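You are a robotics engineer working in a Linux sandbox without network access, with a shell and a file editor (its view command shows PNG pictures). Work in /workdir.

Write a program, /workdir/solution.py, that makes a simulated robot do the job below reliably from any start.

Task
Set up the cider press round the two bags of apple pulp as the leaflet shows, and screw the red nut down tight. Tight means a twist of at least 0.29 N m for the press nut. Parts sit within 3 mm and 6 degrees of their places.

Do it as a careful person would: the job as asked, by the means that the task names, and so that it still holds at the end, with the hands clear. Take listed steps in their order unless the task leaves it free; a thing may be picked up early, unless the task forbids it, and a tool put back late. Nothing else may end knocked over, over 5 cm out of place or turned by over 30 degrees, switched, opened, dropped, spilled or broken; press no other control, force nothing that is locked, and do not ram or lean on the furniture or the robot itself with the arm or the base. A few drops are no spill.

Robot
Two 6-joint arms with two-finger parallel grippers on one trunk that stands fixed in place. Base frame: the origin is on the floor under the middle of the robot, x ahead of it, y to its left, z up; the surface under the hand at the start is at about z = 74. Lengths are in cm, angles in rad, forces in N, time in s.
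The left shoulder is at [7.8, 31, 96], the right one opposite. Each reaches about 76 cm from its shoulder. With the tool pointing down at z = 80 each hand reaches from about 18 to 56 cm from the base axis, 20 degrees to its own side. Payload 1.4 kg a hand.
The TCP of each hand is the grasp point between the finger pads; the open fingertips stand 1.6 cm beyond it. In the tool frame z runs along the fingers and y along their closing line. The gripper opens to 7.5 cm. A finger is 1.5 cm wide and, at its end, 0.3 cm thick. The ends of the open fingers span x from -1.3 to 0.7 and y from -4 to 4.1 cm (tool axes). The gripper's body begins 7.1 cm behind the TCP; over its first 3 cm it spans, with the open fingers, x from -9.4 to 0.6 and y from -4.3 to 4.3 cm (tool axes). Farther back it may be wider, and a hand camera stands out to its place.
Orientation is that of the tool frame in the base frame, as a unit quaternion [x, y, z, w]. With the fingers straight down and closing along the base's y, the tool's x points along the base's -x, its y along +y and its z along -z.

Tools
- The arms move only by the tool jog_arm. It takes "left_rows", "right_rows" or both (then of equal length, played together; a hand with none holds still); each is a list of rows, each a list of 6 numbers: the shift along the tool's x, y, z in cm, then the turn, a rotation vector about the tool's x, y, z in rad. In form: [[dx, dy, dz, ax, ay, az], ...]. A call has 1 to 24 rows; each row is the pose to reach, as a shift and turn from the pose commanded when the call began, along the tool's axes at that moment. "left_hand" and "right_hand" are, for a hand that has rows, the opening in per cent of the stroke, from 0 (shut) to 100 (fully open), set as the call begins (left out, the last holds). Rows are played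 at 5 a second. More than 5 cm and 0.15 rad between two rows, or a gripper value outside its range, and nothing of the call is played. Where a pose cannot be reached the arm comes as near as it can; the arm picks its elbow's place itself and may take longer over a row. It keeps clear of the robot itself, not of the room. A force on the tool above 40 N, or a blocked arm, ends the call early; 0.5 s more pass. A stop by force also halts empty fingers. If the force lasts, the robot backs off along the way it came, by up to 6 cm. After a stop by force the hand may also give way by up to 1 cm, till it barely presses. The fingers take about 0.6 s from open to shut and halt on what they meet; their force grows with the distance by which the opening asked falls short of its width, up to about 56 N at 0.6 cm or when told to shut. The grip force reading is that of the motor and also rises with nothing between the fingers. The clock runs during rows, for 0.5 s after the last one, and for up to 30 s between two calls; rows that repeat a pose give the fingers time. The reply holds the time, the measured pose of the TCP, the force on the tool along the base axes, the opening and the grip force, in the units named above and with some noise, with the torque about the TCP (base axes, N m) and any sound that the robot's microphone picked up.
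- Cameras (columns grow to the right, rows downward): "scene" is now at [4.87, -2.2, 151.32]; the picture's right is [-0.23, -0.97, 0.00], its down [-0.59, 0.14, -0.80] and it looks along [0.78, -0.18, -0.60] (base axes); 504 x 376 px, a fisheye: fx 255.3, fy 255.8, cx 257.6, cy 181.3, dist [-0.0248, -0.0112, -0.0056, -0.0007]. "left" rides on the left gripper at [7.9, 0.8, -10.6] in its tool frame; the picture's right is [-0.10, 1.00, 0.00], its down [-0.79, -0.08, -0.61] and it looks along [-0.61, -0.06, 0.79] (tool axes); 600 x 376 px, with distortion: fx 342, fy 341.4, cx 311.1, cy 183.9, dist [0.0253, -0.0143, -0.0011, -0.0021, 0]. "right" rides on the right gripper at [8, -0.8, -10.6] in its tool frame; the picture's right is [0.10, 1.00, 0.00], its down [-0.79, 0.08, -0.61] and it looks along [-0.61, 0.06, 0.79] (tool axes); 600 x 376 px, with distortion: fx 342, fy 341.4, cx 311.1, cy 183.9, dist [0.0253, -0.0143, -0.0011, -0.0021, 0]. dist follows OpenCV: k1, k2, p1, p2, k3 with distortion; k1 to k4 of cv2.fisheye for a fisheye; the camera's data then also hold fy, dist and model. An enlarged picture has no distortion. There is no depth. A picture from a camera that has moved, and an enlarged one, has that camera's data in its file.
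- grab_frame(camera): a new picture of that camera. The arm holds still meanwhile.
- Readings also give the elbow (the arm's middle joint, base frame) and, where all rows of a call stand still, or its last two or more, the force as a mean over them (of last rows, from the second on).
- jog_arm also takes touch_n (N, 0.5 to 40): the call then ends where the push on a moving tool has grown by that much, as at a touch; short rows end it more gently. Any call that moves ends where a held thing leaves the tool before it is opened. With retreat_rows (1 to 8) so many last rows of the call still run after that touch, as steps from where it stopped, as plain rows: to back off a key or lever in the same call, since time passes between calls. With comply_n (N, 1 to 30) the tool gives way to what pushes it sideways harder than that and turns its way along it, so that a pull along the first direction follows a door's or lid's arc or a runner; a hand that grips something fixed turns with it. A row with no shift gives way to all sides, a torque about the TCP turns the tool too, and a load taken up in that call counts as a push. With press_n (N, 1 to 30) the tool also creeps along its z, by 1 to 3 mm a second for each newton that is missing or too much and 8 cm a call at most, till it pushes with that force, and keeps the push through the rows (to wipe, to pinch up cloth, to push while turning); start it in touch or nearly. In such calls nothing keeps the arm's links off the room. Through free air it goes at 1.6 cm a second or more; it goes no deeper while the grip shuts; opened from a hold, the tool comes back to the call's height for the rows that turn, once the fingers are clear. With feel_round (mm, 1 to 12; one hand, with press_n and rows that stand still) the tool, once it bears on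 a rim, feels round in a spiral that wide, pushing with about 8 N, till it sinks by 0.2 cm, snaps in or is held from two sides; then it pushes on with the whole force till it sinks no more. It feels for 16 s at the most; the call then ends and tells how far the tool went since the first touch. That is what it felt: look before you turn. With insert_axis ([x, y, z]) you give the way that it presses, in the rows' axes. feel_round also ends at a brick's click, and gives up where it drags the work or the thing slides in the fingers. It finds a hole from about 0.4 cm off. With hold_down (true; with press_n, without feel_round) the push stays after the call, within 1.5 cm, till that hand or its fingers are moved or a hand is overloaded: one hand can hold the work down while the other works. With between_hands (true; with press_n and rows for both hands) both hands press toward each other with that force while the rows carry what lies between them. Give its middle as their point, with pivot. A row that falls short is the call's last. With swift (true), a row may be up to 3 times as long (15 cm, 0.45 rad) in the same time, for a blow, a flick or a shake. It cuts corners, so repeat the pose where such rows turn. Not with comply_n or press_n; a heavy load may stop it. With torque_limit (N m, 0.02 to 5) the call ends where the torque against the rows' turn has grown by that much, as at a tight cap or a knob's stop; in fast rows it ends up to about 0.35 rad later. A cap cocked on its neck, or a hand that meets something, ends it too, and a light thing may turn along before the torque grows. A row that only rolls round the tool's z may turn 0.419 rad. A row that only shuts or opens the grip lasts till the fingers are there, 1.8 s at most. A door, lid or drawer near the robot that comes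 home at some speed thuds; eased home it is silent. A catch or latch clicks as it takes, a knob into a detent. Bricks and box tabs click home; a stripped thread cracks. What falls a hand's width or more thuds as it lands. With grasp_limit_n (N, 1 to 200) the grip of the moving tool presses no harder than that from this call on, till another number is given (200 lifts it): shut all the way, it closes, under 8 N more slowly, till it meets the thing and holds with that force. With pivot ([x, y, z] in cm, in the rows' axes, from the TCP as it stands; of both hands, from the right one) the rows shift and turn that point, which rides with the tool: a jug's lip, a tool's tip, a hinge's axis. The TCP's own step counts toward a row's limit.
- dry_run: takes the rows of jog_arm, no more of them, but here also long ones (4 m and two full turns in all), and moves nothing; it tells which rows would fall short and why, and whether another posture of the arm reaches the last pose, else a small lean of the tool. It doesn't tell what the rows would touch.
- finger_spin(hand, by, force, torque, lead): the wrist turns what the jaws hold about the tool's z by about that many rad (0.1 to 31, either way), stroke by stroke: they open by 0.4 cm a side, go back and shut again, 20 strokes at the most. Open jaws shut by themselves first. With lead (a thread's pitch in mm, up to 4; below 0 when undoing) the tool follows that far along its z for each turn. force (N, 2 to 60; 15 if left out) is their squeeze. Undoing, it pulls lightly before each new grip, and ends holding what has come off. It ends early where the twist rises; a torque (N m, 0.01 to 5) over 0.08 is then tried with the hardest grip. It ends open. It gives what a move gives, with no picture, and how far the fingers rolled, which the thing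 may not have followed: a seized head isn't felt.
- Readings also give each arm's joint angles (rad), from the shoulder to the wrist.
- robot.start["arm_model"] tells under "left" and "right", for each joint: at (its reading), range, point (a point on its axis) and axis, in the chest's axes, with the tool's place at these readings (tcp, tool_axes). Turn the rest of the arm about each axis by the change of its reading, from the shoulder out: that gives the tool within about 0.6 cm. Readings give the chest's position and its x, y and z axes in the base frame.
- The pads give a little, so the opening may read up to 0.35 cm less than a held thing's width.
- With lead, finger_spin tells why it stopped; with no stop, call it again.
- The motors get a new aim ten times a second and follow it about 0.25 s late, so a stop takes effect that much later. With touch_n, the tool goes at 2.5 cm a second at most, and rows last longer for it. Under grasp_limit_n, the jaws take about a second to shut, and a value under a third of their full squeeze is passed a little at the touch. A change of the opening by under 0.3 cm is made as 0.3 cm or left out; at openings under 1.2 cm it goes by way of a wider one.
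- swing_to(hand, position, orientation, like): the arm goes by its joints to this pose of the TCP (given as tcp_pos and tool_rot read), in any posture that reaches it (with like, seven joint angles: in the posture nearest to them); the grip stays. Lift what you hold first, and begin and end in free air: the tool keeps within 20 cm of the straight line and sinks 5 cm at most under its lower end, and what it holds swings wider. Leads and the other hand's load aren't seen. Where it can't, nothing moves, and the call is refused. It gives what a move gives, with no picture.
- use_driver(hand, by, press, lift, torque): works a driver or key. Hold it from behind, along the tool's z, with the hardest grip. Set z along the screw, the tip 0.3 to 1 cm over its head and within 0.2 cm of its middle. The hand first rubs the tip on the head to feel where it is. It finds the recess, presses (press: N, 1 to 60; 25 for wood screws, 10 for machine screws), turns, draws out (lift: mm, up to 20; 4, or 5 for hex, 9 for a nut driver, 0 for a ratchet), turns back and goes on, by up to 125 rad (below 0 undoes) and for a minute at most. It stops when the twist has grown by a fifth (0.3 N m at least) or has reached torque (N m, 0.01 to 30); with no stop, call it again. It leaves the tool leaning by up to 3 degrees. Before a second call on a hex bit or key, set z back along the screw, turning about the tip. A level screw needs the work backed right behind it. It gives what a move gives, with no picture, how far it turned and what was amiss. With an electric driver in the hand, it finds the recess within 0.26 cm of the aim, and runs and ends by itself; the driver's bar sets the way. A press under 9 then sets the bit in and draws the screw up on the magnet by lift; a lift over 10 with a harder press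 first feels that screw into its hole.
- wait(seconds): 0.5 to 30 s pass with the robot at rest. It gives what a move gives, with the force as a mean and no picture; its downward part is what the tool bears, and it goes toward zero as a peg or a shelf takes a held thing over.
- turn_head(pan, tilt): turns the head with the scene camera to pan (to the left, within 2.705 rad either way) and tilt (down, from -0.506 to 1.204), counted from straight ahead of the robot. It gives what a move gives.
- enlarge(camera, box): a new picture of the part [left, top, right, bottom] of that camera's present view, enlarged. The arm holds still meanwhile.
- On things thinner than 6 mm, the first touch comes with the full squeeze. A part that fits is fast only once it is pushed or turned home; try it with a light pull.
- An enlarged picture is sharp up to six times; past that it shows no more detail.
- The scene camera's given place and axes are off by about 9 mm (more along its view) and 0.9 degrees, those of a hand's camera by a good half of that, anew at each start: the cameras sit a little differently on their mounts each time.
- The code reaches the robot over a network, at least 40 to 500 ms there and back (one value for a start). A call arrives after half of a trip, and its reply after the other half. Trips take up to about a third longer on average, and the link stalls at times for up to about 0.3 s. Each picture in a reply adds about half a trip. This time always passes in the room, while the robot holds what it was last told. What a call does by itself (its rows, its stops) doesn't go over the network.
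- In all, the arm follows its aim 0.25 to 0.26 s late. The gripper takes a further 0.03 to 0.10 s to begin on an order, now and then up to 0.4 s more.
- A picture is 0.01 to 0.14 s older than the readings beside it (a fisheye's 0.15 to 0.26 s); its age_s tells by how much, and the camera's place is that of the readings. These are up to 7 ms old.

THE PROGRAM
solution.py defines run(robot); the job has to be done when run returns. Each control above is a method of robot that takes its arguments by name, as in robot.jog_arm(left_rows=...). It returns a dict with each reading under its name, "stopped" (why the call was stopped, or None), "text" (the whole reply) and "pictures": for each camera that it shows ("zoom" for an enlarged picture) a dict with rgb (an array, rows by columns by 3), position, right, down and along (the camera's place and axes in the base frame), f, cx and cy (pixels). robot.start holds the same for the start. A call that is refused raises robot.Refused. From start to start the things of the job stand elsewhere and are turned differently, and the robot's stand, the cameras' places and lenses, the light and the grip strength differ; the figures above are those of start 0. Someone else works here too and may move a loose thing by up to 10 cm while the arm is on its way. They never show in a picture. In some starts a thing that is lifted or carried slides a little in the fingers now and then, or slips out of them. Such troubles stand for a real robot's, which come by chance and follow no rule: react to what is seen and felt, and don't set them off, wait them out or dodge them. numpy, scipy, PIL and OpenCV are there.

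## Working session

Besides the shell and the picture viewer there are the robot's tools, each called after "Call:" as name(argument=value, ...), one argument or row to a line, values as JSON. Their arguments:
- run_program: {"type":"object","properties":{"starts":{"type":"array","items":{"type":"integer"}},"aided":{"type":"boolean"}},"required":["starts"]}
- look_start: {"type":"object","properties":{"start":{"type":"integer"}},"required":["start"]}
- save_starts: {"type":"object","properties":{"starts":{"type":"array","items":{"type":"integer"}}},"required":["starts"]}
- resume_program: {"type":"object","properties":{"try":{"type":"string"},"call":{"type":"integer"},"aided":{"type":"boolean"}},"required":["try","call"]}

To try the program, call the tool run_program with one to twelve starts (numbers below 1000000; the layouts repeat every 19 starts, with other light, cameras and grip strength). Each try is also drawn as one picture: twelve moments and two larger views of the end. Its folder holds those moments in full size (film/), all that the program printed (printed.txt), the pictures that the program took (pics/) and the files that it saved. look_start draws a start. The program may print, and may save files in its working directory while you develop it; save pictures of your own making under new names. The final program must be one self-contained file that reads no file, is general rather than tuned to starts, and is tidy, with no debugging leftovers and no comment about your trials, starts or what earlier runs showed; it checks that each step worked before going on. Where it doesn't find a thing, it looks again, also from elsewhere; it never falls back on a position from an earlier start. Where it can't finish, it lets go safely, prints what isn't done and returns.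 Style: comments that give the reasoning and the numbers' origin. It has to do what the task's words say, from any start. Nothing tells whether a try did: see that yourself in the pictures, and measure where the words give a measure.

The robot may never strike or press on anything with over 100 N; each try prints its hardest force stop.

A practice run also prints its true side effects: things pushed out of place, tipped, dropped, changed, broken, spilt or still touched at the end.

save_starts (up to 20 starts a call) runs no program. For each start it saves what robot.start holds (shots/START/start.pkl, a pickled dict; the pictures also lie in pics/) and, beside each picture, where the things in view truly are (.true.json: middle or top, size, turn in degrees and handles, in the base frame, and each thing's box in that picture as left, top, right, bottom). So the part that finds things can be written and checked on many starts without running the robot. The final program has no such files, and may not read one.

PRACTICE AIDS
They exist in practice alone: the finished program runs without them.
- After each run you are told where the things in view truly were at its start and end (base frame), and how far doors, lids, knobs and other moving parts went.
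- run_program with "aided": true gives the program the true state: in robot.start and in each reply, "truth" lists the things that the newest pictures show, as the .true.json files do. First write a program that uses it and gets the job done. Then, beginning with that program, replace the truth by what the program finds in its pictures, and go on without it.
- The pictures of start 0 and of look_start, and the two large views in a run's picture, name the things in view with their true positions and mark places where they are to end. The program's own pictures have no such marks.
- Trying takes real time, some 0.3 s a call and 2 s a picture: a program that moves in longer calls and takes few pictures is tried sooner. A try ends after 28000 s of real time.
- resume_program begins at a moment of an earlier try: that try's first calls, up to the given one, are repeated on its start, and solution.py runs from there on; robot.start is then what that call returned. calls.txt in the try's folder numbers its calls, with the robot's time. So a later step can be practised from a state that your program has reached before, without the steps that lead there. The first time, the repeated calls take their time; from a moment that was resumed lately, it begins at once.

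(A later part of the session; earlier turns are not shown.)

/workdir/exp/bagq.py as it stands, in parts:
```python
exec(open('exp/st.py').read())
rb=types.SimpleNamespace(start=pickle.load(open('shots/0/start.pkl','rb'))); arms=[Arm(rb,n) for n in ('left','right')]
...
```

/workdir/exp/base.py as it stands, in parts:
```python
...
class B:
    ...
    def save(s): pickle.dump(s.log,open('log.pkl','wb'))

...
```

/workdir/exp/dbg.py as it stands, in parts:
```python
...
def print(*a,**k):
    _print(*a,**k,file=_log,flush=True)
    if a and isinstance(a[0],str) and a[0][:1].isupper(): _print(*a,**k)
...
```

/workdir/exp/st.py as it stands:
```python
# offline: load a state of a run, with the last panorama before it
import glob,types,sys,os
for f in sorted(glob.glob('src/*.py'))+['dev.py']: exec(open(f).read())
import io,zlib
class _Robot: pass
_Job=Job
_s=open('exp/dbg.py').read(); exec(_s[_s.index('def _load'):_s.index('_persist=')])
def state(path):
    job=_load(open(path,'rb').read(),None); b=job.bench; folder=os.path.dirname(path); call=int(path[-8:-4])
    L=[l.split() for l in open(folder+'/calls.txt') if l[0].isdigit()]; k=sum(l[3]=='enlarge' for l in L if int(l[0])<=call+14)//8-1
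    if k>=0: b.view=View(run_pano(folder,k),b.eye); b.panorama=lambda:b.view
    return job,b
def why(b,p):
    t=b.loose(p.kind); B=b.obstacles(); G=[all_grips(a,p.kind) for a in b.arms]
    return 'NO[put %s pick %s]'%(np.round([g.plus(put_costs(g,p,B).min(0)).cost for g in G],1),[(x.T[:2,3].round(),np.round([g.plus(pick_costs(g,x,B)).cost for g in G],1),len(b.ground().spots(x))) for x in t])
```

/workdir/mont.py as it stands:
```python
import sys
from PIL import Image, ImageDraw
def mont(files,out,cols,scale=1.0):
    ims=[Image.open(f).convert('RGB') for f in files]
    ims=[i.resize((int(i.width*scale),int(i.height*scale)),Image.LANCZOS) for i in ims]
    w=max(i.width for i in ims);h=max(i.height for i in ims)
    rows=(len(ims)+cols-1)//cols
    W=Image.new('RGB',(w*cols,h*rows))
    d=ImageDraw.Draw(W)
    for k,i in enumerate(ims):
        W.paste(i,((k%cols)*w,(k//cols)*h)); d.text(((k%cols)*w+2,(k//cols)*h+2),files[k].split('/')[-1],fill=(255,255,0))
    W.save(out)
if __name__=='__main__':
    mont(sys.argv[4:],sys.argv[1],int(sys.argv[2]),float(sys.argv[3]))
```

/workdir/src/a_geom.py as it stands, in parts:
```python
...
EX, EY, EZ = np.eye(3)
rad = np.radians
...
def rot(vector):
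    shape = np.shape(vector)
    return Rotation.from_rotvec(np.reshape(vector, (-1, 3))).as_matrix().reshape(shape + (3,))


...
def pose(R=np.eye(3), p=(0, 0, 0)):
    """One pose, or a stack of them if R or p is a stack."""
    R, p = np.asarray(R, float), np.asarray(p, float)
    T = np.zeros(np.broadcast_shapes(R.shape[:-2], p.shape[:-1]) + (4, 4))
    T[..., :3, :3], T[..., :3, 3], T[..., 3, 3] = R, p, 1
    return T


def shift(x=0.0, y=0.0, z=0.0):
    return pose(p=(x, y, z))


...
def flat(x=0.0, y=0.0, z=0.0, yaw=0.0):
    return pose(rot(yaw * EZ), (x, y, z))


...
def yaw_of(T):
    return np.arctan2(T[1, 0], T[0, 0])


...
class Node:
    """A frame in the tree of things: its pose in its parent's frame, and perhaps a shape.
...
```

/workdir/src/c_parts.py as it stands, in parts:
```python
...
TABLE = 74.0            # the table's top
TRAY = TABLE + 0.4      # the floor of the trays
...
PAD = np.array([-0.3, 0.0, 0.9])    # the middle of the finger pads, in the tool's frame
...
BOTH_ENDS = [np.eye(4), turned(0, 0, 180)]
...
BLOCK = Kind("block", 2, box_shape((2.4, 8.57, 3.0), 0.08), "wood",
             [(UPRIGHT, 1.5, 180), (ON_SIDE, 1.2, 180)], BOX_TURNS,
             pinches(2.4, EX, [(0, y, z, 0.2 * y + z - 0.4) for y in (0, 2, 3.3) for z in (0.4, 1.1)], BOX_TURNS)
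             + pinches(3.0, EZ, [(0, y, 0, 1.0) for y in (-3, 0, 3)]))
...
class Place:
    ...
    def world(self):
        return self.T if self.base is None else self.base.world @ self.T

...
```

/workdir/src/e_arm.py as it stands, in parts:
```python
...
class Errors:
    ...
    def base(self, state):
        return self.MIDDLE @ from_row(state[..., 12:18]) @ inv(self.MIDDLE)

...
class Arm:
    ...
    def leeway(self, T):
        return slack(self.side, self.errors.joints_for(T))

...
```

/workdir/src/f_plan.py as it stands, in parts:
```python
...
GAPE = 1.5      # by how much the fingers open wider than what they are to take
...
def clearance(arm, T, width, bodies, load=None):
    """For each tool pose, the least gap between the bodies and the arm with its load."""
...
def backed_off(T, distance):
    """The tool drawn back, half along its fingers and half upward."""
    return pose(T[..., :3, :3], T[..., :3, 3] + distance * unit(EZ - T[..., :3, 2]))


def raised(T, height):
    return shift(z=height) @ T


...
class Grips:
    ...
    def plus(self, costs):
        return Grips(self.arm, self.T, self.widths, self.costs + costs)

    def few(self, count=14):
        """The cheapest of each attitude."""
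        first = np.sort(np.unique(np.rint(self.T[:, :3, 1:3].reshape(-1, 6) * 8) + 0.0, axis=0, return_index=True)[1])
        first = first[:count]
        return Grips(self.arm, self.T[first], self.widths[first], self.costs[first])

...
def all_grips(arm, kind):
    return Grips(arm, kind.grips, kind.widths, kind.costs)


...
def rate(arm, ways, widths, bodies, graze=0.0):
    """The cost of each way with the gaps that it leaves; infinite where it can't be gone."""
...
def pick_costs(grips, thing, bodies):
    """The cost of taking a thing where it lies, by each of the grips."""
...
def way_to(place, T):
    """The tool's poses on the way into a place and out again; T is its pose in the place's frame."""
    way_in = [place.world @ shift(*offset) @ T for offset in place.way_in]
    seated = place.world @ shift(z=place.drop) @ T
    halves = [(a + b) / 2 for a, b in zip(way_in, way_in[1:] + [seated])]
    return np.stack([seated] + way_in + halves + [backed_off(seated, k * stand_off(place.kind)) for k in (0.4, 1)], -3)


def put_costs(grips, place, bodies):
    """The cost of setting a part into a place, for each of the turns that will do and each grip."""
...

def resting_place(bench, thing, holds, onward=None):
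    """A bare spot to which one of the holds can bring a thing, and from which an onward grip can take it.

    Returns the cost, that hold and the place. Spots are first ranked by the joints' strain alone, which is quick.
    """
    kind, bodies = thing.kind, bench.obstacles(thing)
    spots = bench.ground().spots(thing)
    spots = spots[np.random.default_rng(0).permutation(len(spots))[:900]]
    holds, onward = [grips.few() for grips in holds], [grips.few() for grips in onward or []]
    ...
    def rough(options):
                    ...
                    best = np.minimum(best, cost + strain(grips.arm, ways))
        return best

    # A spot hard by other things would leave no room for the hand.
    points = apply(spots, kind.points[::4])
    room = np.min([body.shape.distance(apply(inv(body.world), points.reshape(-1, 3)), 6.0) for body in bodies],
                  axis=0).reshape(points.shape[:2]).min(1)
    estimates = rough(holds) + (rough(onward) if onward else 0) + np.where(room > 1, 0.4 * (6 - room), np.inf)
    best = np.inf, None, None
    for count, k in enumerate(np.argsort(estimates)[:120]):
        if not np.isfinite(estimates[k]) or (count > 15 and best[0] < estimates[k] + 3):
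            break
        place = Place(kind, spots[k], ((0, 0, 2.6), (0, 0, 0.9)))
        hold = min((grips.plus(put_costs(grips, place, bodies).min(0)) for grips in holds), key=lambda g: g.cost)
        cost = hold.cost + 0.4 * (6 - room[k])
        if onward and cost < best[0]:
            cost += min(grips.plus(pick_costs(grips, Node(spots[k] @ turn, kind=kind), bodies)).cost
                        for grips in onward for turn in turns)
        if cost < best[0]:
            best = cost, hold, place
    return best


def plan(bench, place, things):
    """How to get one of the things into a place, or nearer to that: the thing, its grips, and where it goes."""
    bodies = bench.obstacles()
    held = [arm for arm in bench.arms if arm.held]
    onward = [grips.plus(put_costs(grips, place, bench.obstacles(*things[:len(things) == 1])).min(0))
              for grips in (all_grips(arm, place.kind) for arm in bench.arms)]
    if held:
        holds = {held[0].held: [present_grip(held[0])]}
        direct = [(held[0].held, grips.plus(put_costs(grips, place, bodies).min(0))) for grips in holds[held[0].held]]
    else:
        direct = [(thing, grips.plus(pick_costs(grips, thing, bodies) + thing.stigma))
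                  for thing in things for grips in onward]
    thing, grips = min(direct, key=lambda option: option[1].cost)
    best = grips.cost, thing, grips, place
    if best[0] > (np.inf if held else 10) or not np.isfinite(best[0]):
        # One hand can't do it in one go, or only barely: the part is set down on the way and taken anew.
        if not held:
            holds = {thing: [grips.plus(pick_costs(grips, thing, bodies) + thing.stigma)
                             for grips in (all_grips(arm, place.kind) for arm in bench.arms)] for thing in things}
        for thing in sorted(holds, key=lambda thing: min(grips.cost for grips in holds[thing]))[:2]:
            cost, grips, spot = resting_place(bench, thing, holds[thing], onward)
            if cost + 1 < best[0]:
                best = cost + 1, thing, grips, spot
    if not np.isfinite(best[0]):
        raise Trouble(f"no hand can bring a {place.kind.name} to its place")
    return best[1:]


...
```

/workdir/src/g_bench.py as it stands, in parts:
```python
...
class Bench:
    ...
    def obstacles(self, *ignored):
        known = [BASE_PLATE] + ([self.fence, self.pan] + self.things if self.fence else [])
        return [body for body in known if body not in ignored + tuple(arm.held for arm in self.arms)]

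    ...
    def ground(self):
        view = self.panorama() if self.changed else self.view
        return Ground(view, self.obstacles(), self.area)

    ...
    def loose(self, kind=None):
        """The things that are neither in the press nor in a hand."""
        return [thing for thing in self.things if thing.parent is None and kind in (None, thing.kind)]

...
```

View /workdir/pics/m.png

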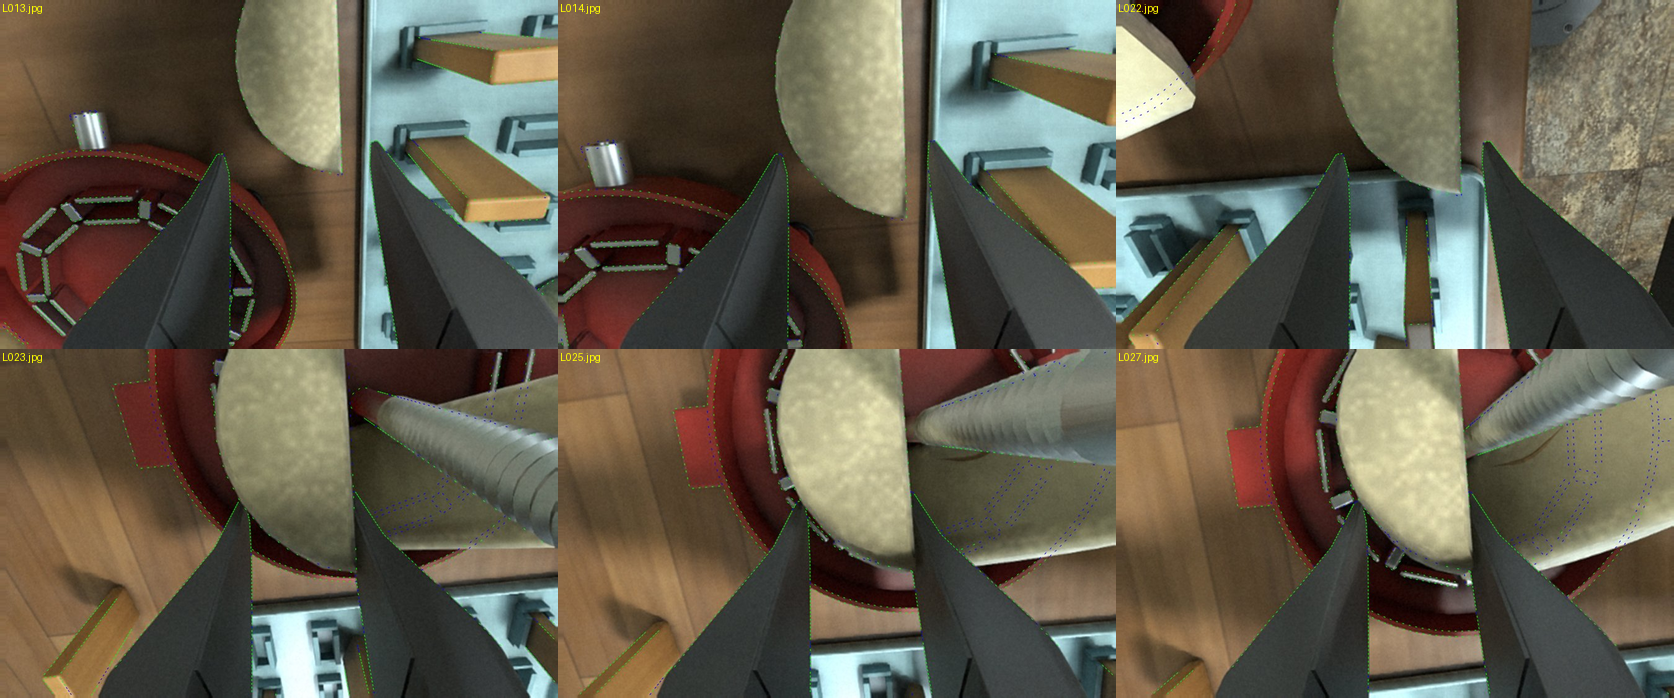

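View /workdir/runs/024_start6/L015.jpg

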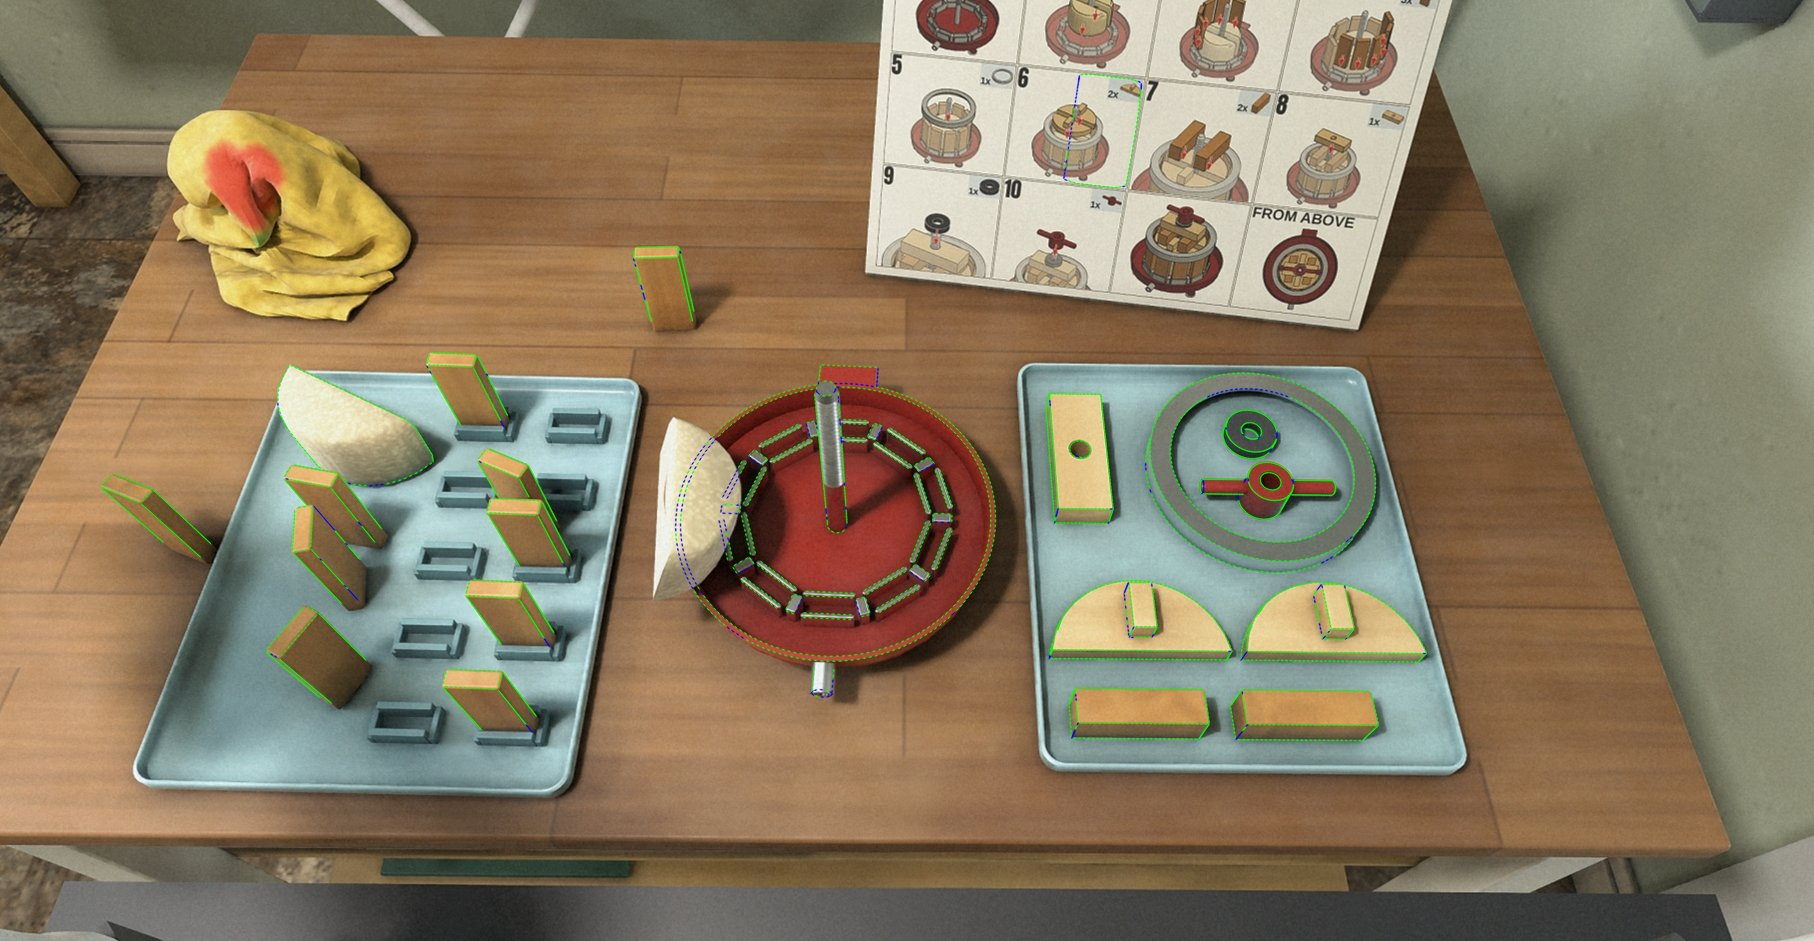

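```bash
cd /workdir && R=runs/024_start17; python3 mont.py pics/m.png 2 0.9 $R/L072.jpg $R/L073.jpg $R/L075.jpg $R/L110.jpg
```

```text
(no output)
```

View /workdir/pics/m.png

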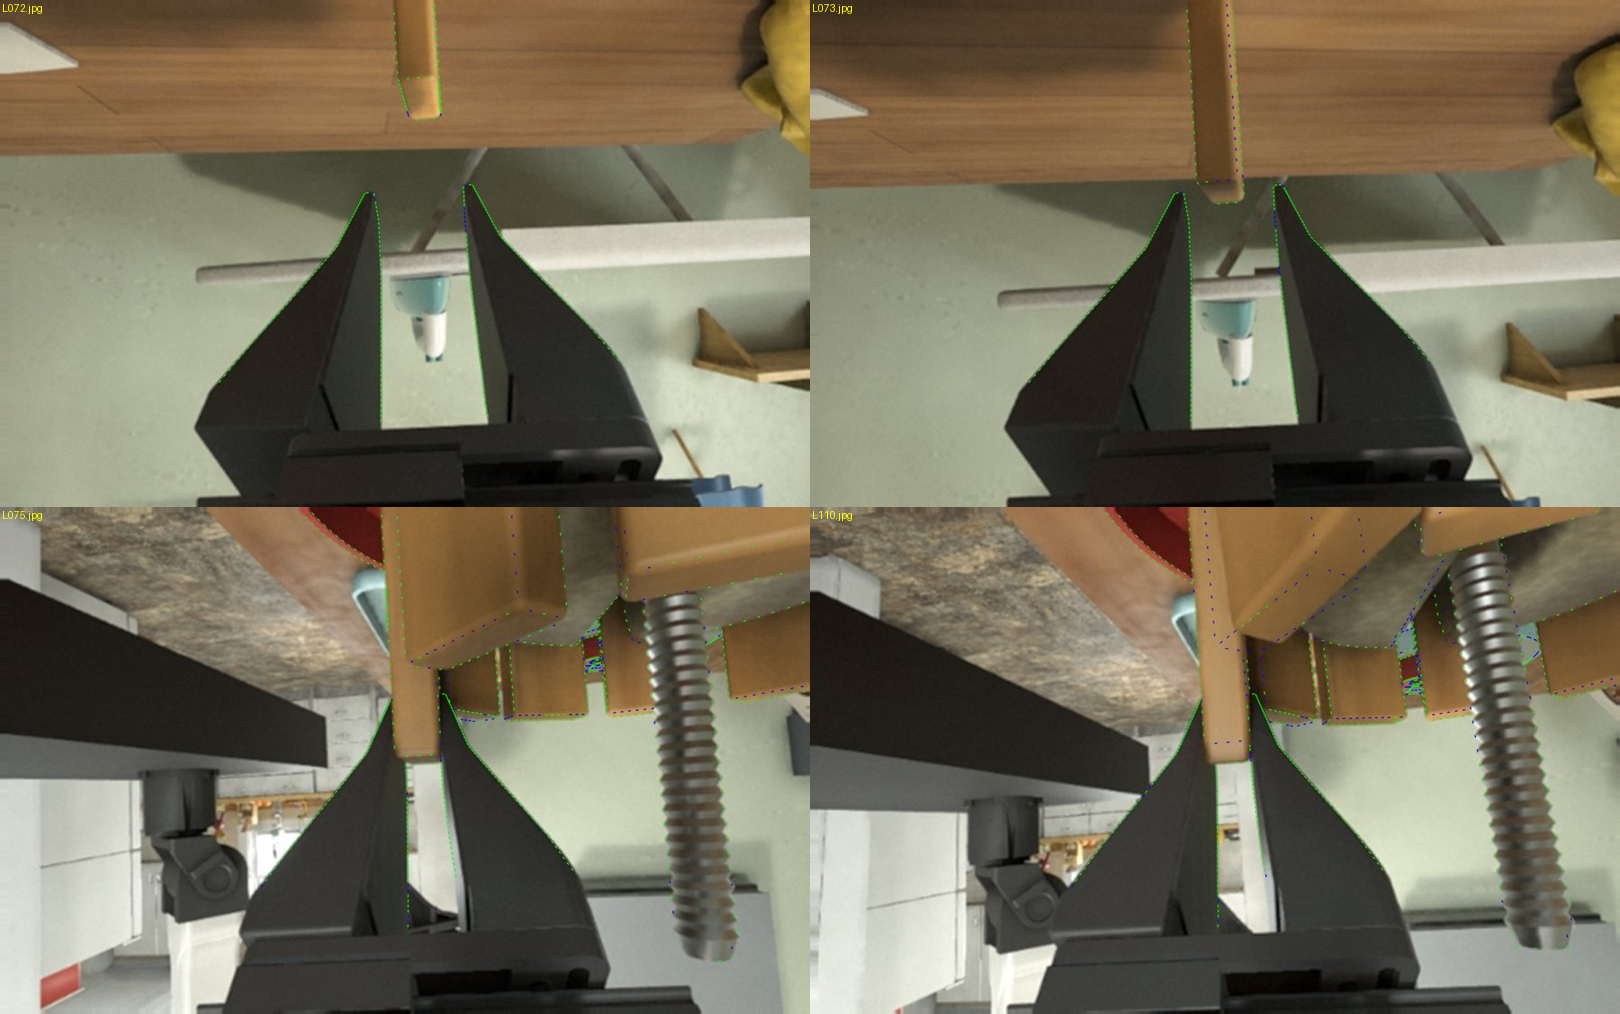

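```bash
cd /workdir && export OMP_NUM_THREADS=1 OPENBLAS_NUM_THREADS=1; tail -4 /tmp/f1.txt
cat > /tmp/a.py <<'E'
exec(open('exp/st.py').read())
job,b=state(sorted(glob.glob('runs/024_start17/state*.bin'))[-1])
p=[p for s in job.steps for p in s if not p.thing][0]; B=b.obstacles()
def show(g,base):
    for T,c in list(zip(g.T,g.costs))[:12]:
        W=base@T; print('   ',g.arm.name,'%.1f'%c,'site',(T@np.r_[PAD,1])[:3].round(1),'z',W[:3,2].round(2),'x',W[:3,0].round(2))
for a in b.arms:
    g=all_grips(a,BLOCK); g=g.plus(put_costs(g,p,B).min(0)); print(len(g.T)); show(g,p.world)
    print(put_costs(g,p,B)[:,:8])
t=b.loose(BLOCK)[1]; print(t.T)
g=all_grips(b.arms[1],BLOCK); g=g.plus(pick_costs(g,t,B)); show(g,t.world)
E
python3 /tmp/a.py
```

```text
13 pan 51 45 -15 edge 31 20 38s baL1>(38,-0) baR4 baL3>(38,-1) baR4 R2 L3 R2 L2 R5 R7 R5 L4 L2 :NO[put [1.1 0.3] pick [(([75.,  2.]), ([inf, inf]))]] hoR2 haR3 haR2>(36,-1) haR3 blR5 blR0>(34,-46) blR5 drR1 waR4 nuR1
10 pan 51 45 -7 edge 25 20 74s baL1>(30,5) baR4 baL2>(30,5) baR4 R3 L2 L1 L1 L1 L0>(32,7) R1 L1>(30,6) R1 L2 L3 L2 hoR3 ha:NO[put [3.8 3.8] pick [(([ 39., -41.]), ([inf, 1.2])), (([ 39., -28.]), ([inf, 1.2]))]] haR1>(31,7) haL3 blR5 blR5 drR1 waR4 nuR1
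0 pan 52 45 -10 edge 32 20 38s ba:NO[put [inf 1.9] pick [(([46., 28.]), ([0.8, inf])), (([61., 30.]), ([ 1., inf]))]] ba:NO[put [inf 2.4] pick [(([61., 30.]), ([ 1., inf]))]] R3 L2 L1 L1 L2 L0>(35,6) R1 L1>(34,11) R1 L5 L5 L6 hoR2 haR4 ha:NO[put [0.6 0.6] pick [(([ 47., -45.]), ([inf, 1.2]))]] blR5 blR6 drR1 waR4 nuR1
7 pan 47 47 -15 edge 27 20 42s baL6 baL2>(32,-6) baR3 R2 L3 R1 L2 L6 L0>(32,-4) R1 L1>(30,-3) R1 L4 L3 :NO[put [1.1 0.3] pick [(([66., -3.]), ([inf, inf]))]] hoR2 haR4 haR1>(33,-4) haR3 blR5 blR7 drR2 waR4 nuR1
20
    left 3.7 site [ 0.   3.3 -1.1] z [-0.59  0.03  0.81] x [ 0.81 -0.04  0.59]
    left 3.7 site [0.  3.3 1.1] z [-0.59  0.03 -0.81] x [ 0.81 -0.04 -0.59]
    left 3.7 site [-0.  -3.3  1.1] z [ 0.59 -0.03 -0.81] x [-0.81  0.04 -0.59]
    left 3.7 site [ 0.  -3.3 -1.1] z [ 0.59 -0.03  0.81] x [-0.81  0.04  0.59]
    left 4.1 site [0.  2.  1.1] z [-0.74  0.04 -0.67] x [ 0.67 -0.03 -0.74]
    left 4.1 site [-0.  -2.   1.1] z [ 0.74 -0.04 -0.67] x [-0.67  0.03 -0.74]
    left 4.1 site [ 0.  -2.  -1.1] z [ 0.74 -0.04  0.67] x [-0.67  0.03  0.74]
    left 4.1 site [ 0.   2.  -1.1] z [-0.74  0.04  0.67] x [ 0.67 -0.03  0.74]
    left 4.5 site [ 0.  -3.3 -1.1] z [ 0.74 -0.04  0.67] x [-0.67  0.03  0.74]
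    left 4.5 site [-0.  -3.3  1.1] z [ 0.74 -0.04 -0.67] x [-0.67  0.03 -0.74]
    left 4.5 site [0.  3.3 1.1] z [-0.74  0.04 -0.67] x [ 0.67 -0.03 -0.74]
    left 4.5 site [ 0.   3.3 -1.1] z [-0.74  0.04  0.67] x [ 0.67 -0.03  0.74]
[[  inf   inf 2.347   inf   inf 3.043   inf   inf]
 [2.347   inf   inf   inf   inf   inf   inf 3.043]
 [  inf   inf   inf 2.347   inf   inf 3.043   inf]
 [  inf 2.347   inf   inf 3.043   inf   inf   inf]]
20
    right 3.7 site [ 0.   3.3 -1.1] z [-0.59  0.03  0.81] x [ 0.81 -0.04  0.59]
    right 3.7 site [0.  3.3 1.1] z [-0.59  0.03 -0.81] x [ 0.81 -0.04 -0.59]
    right 3.7 site [-0.  -3.3  1.1] z [ 0.59 -0.03 -0.81] x [-0.81  0.04 -0.59]
    right 3.7 site [ 0.  -3.3 -1.1] z [ 0.59 -0.03  0.81] x [-0.81  0.04  0.59]
    right 4.1 site [0.  2.  1.1] z [-0.74  0.04 -0.67] x [ 0.67 -0.03 -0.74]
    right 4.1 site [-0.  -2.   1.1] z [ 0.74 -0.04 -0.67] x [-0.67  0.03 -0.74]
    right 4.1 site [ 0.  -2.  -1.1] z [ 0.74 -0.04  0.67] x [-0.67  0.03  0.74]
    right 4.1 site [ 0.   2.  -1.1] z [-0.74  0.04  0.67] x [ 0.67 -0.03  0.74]
    right 4.4 site [ 0.  -3.3 -1.1] z [ 0.74 -0.04  0.67] x [-0.67  0.03  0.74]
    right 4.4 site [-0.  -3.3  1.1] z [ 0.74 -0.04 -0.67] x [-0.67  0.03 -0.74]
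    right 4.4 site [0.  3.3 1.1] z [-0.74  0.04 -0.67] x [ 0.67 -0.03 -0.74]
    right 4.4 site [ 0.   3.3 -1.1] z [-0.74  0.04  0.67] x [ 0.67 -0.03  0.74]
[[  inf   inf 2.347   inf   inf 3.043   inf   inf]
 [2.347   inf   inf   inf   inf   inf   inf 3.043]
 [  inf   inf   inf 2.347   inf   inf 3.043   inf]
 [  inf 2.347   inf   inf 3.043   inf   inf   inf]]
[[  1.      0.014   0.     30.537]
 [ -0.014   1.      0.    -23.164]
 [  0.      0.      1.     75.9  ]
 [  0.      0.      0.      1.   ]]
    right 0.3 site [0.  0.  0.4] z [ 0.  0. -1.] x [0.01 1.   0.  ]
    right 0.3 site [ 0.   0.  -0.4] z [ 0.  0. -1.] x [-0.01 -1.   -0.  ]
    right 0.3 site [ 0.  -0.  -0.4] z [-0. -0. -1.] x [-0.01 -1.    0.  ]
    right 0.3 site [ 0.   0.  -0.4] z [ 0.  0. -1.] x [0.01 1.   0.  ]
    right 0.3 site [0.  0.  0.4] z [ 0.  0. -1.] x [-0.01 -1.    0.  ]
    right 0.3 site [0.  0.  0.4] z [ 0.  0. -1.] x [0.01 1.   0.  ]
    right 0.3 site [ 0.  -0.  -0.4] z [-0. -0. -1.] x [ 0.01  1.   -0.  ]
    right 0.3 site [0.  0.  0.4] z [ 0.  0. -1.] x [-0.01 -1.    0.  ]
    right 0.4 site [ 0.  -0.  -0.4] z [-0.   -0.21 -0.98] x [-0.01 -0.98  0.21]
    right 0.4 site [ 0.   0.  -0.4] z [ 0.    0.21 -0.98] x [0.01 0.98 0.21]
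    right 0.4 site [0.  0.  0.4] z [ 0.    0.21 -0.98] x [0.01 0.98 0.21]
    right 0.4 site [ 0.  -0.   0.4] z [-0.   -0.21 -0.98] x [-0.01 -0.98  0.21]
```

```bash
cd /workdir && export OMP_NUM_THREADS=1 OPENBLAS_NUM_THREADS=1; cat > /tmp/a.py <<'E'
exec(open('exp/st.py').read())
job,b=state(sorted(glob.glob('runs/024_start17/state*.bin'))[-1])
p=[p for s in job.steps for p in s if not p.thing][0]; B=b.obstacles()
a=b.arms[1]; g=all_grips(a,BLOCK); g=g.plus(put_costs(g,p,B).min(0))
for yaw in (90,0):
  t=Node(flat(40,-30,TRAY+1.5,rad(yaw)),kind=BLOCK)
  T=t.world@g.T
  for k in range(len(T)):
    if T[k,2,2]<-0.25:
        W=np.stack([backed_off(T[k],x*4.5) for x in (0,.25,.6,1)])
        print(yaw,T[k,:3,2].round(2),T[k,:3,0].round(2),a.leeway(W).round(2),clearance(a,W,3.9,[]).round(2))
E
python3 /tmp/a.py
```

```text
90 [ 0.59 -0.   -0.81] [-0.81  0.   -0.59] [0.19 0.17 0.14 0.12] [1.94 3.   3.   3.  ]
90 [-0.59  0.   -0.81] [ 0.81 -0.   -0.59] [-1.1 -1.1 -1.1 -1.1] [1.94 3.   3.   3.  ]
90 [ 0.74 -0.   -0.67] [-0.67  0.   -0.74] [0.22 0.19 0.15 0.1 ] [0.29 1.32 2.76 3.  ]
90 [-0.74  0.   -0.67] [ 0.67 -0.   -0.74] [-1.11 -1.11 -1.11 -1.11] [0.29 1.32 2.76 3.  ]
90 [-0.74  0.   -0.67] [ 0.67 -0.   -0.74] [-1.11 -1.11 -1.11 -1.11] [0.29 1.32 2.76 3.  ]
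90 [ 0.74 -0.   -0.67] [-0.67  0.   -0.74] [0.13 0.1  0.06 0.02] [0.29 1.32 2.76 3.  ]
90 [ 0.87 -0.   -0.5 ] [-0.5   0.   -0.87] [0.12 0.09 0.05 0.02] [-3.02 -2.04 -0.68  0.88]
90 [-0.87  0.   -0.5 ] [ 0.5  -0.   -0.87] [-1.11 -1.11 -1.11 -1.11] [-3.02 -2.04 -0.68  0.88]
90 [ 0.87 -0.   -0.5 ] [-0.5   0.   -0.87] [ 0.07  0.04 -0.   -0.03] [-3.02 -2.04 -0.68  0.88]
90 [-0.87  0.   -0.5 ] [ 0.5  -0.   -0.87] [-1.11 -1.11 -1.11 -1.11] [-3.02 -2.04 -0.68  0.88]
0 [ 0.   -0.59 -0.81] [ 0.    0.81 -0.59] [0.13 0.12 0.1  0.08] [1.94 3.   3.   3.  ]
0 [ 0.    0.59 -0.81] [-0.   -0.81 -0.59] [0.15 0.14 0.13 0.11] [1.94 3.   3.   3.  ]
0 [ 0.   -0.74 -0.67] [ 0.    0.67 -0.74] [-0.01 -0.02 -0.04 -0.07] [0.29 1.32 2.76 3.  ]
0 [ 0.    0.74 -0.67] [-0.   -0.67 -0.74] [ 0.02  0.   -0.02 -0.04] [0.29 1.32 2.76 3.  ]
0 [ 0.    0.74 -0.67] [-0.   -0.67 -0.74] [-0.03 -0.04 -0.06 -0.08] [0.29 1.32 2.76 3.  ]
0 [ 0.   -0.74 -0.67] [ 0.    0.67 -0.74] [-0.05 -0.06 -0.09 -0.11] [0.29 1.32 2.76 3.  ]
0 [ 0.   -0.87 -0.5 ] [ 0.    0.5  -0.87] [-0.24 -0.26 -0.28 -0.31] [-3.02 -2.04 -0.68  0.88]
0 [ 0.    0.87 -0.5 ] [-0.   -0.5  -0.87] [-0.21 -0.23 -0.25 -0.28] [-3.02 -2.04 -0.68  0.88]
0 [ 0.   -0.87 -0.5 ] [ 0.    0.5  -0.87] [-0.28 -0.3  -0.32 -0.35] [-3.02 -2.04 -0.68  0.88]
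0 [ 0.    0.87 -0.5 ] [-0.   -0.5  -0.87] [-0.25 -0.27 -0.29 -0.31] [-3.02 -2.04 -0.68  0.88]
```

```bash
cd /workdir && export OMP_NUM_THREADS=1 OPENBLAS_NUM_THREADS=1; cat > /tmp/a.py <<'E'
exec(open('exp/st.py').read())
job,b=state(sorted(glob.glob('runs/024_start17/state*.bin'))[-1])
p=[p for s in job.steps for p in s if not p.thing][0]; t=b.loose(BLOCK)[1]; B=b.obstacles(t)
spots=b.ground().spots(t); print(len(spots)); 
G=b.ground()
im=np.dstack([G.bare[l].reshape(G.cells.shape[:2])[::-1,::-1]*255 for l in (TRAY,TABLE,TABLE)]).astype(np.uint8)
for a in b.arms:
    g=all_grips(a,BLOCK); g=g.plus(put_costs(g,p,B).min(0)); print([ (T[:3,2].round(1),round(c,1)) for T,c in zip(g.few().T,g.few().costs)][:3])
    best=np.full(len(spots),np.inf); t0=time.time()
    for T,w,c in zip(g.T,g.widths,g.costs):
        W=spots@T
        if W[0,2,2]<-0.25:
            ways=np.stack([backed_off(W,k*4.5) for k in (0,.25,.6,1)]+[raised(W,3)],1)
            best=np.minimum(best,c+rate(a,ways,np.full(len(W),w+GAPE),B))
    print(a.name,np.isfinite(best).sum(),best.min(),time.time()-t0); k=np.argsort(best)[:5]; print(spots[k][:,:3,3])
    for s in spots[np.isfinite(best)]:
        i,j=np.rint((s[:2,3]-G.low)/.5).astype(int); im[-1-i,-1-j]=(255,255,0) if a.side>0 else (255,0,255)
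Image.fromarray(cv2.resize(im,None,fx=5,fy=5,interpolation=0)).save('pics/m.png'); print(b.area)
E
python3 /tmp/a.py
```

```text
4160
[(array([-0. , -0.6,  0.8]), np.float64(3.7)), (array([ 0. , -0.6, -0.8]), np.float64(3.7)), (array([ 0. ,  0.6, -0.8]), np.float64(3.7))]
left 1904 4.346656244813237 40.83054852485657
[[54.666 35.33  75.9  ]
 [39.666 36.33  75.9  ]
 [39.666 35.33  75.9  ]
 [55.666 38.33  75.9  ]
 [55.666 37.33  75.9  ]]
[(array([-0. , -0.6,  0.8]), np.float64(3.7)), (array([ 0. , -0.6, -0.8]), np.float64(3.7)), (array([ 0. ,  0.6, -0.8]), np.float64(3.7))]
right 1327 4.346656244813237 35.16093587875366
[[ 39.666 -38.67   75.9  ]
 [ 40.666 -28.67   75.9  ]
 [ 40.666 -27.67   75.9  ]
 [ 40.666 -26.67   75.9  ]
 [ 40.666 -25.67   75.9  ]]
[[ 22.666 -45.67 ]
 [ 68.203  42.912]]
```

View /workdir/pics/m.png

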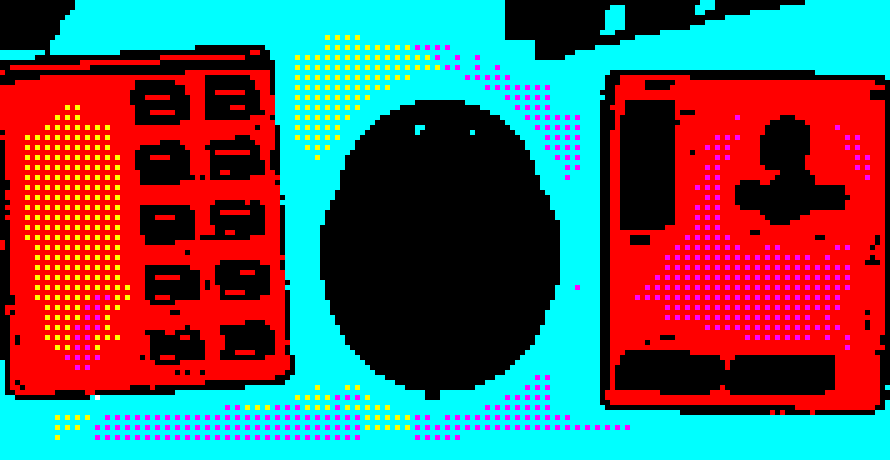

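```bash
cd /workdir && export OMP_NUM_THREADS=1 OPENBLAS_NUM_THREADS=1; cat > /tmp/a.py <<'E'
exec(open('exp/st.py').read())
src=open('src/f_plan.py').read(); src=src[src.index('def resting_place'):src.index('def plan(')]
src=src.replace("        if cost < best[0]:\n            best =","        if count<8: print(count,spots[k][:3,3],np.degrees(yaw_of(spots[k])),estimates[k],hold.cost,cost)\n        if cost < best[0]:\n            best =").replace("    best = np.inf, None, None","    best = np.inf, None, None; print(np.isfinite(rough(holds)).sum(),np.isfinite(rough(onward)).sum(),(room>1).sum(),np.isfinite(estimates).sum())")
exec(src)
job,b=state(sorted(glob.glob('runs/024_start17/state*.bin'))[-1])
p=[p for s in job.steps for p in s if not p.thing][0]
print(plan(b,p,b.loose(BLOCK)))
E
python3 /tmp/a.py 2>&1 | tail -30
```

```text
(<__main__.Node object at 0x7f3246375650>, <__main__.Grips object at 0x7f324842b020>, <__main__.Place object at 0x7f3246372450>)
```

```bash
cd /workdir && export OMP_NUM_THREADS=1 OPENBLAS_NUM_THREADS=1; sed -i 's/if not p.thing\]\[0\]/if not p.thing][1]/' /tmp/a.py; echo 'print(why(b,p))' >> /tmp/a.py; python3 /tmp/a.py 2>&1 | tail -30
```

```text
765 0 853 0
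759 0 853 0
Traceback (most recent call last):
  File "/tmp/a.py", line 7, in <module>
    print(plan(b,p,b.loose(BLOCK)))
          ~~~~^^^^^^^^^^^^^^^^^^^^
  File "<string>", line 200, in plan
Trouble: no hand can bring a block to its place
```

```bash
cd /workdir && export OMP_NUM_THREADS=1 OPENBLAS_NUM_THREADS=1; cat > /tmp/a.py <<'E'
exec(open('exp/st.py').read())
job,b=state(sorted(glob.glob('runs/024_start17/state*.bin'))[-1])
for p in job.steps[5]:
  B=b.obstacles(); print(p.world[:3,3])
  for a in b.arms:
    g=all_grips(a,BLOCK); g=g.plus(put_costs(g,p,B).min(0)); print(a.name,len(g.T),g.cost)
    for y in (3.3,2):
     for ang in (0,12,24,36,48):
      for s in (1,-1):
        z=rot(rad(ang)*EX)@-EZ
        for sy in (1,-1):
          G=pose(np.c_[np.cross(sy*EX,z),sy*EX,z],(0,s*y,1.1))@shift(*-PAD)
          for turn in BOTH_ENDS:
            W=way_to(p,turn@G); l=a.leeway(W).min()
            if l>0.0:
                c=[clearance(a,W,3.1,[x]).min() for x in (b.pan,)]+[clearance(a,W,3.1,[x for x in B if x is not b.pan]).min()]
                if min(c)>-0.4: print('   ',y*s,ang,sy,W[0,:3,2].round(2),W[0,:3,0].round(2),'%.2f'%l,np.round(c,2))
E
python3 /tmp/a.py 2>&1 | tail -70
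```

```text
[40.224 -3.685 86.75 ]
left 20 3.7066562448132356
    -3.3 36 -1 [ 0.59 -0.03 -0.81] [-0.81  0.04 -0.59] 0.48 [0.62 0.23]
    -3.3 48 -1 [ 0.74 -0.04 -0.67] [-0.67  0.03 -0.74] 0.28 [1.86 0.17]
    -2 48 -1 [ 0.74 -0.04 -0.67] [-0.67  0.03 -0.74] 0.35 [0.62 0.16]
right 20 3.7066562448132356
    3.3 12 -1 [ 0.21 -0.01 -0.98] [-0.98  0.05 -0.21] 0.26 [-0.17  0.05]
    -3.3 36 -1 [ 0.59 -0.03 -0.81] [-0.81  0.04 -0.59] 0.49 [0.62 0.23]
    -3.3 48 -1 [ 0.74 -0.04 -0.67] [-0.67  0.03 -0.74] 0.31 [1.86 0.17]
    -2 48 -1 [ 0.74 -0.04 -0.67] [-0.67  0.03 -0.74] 0.38 [0.62 0.16]
[40.51   1.907 86.75 ]
left 0 inf
    3.3 12 -1 [ 0.21 -0.01 -0.98] [-0.98  0.05 -0.21] 0.26 [-0.17  0.25]
    -3.3 36 -1 [ 0.59 -0.03 -0.81] [-0.81  0.04 -0.59] 0.49 [0.62 0.06]
    -3.3 48 -1 [ 0.74 -0.04 -0.67] [-0.67  0.03 -0.74] 0.30 [1.86 0.04]
    -2 48 -1 [ 0.74 -0.04 -0.67] [-0.67  0.03 -0.74] 0.37 [0.62 0.03]
right 0 inf
    -3.3 36 -1 [ 0.59 -0.03 -0.81] [-0.81  0.04 -0.59] 0.51 [0.62 0.06]
    -3.3 48 -1 [ 0.74 -0.04 -0.67] [-0.67  0.03 -0.74] 0.33 [1.86 0.04]
    -2 48 -1 [ 0.74 -0.04 -0.67] [-0.67  0.03 -0.74] 0.40 [0.62 0.03]
```

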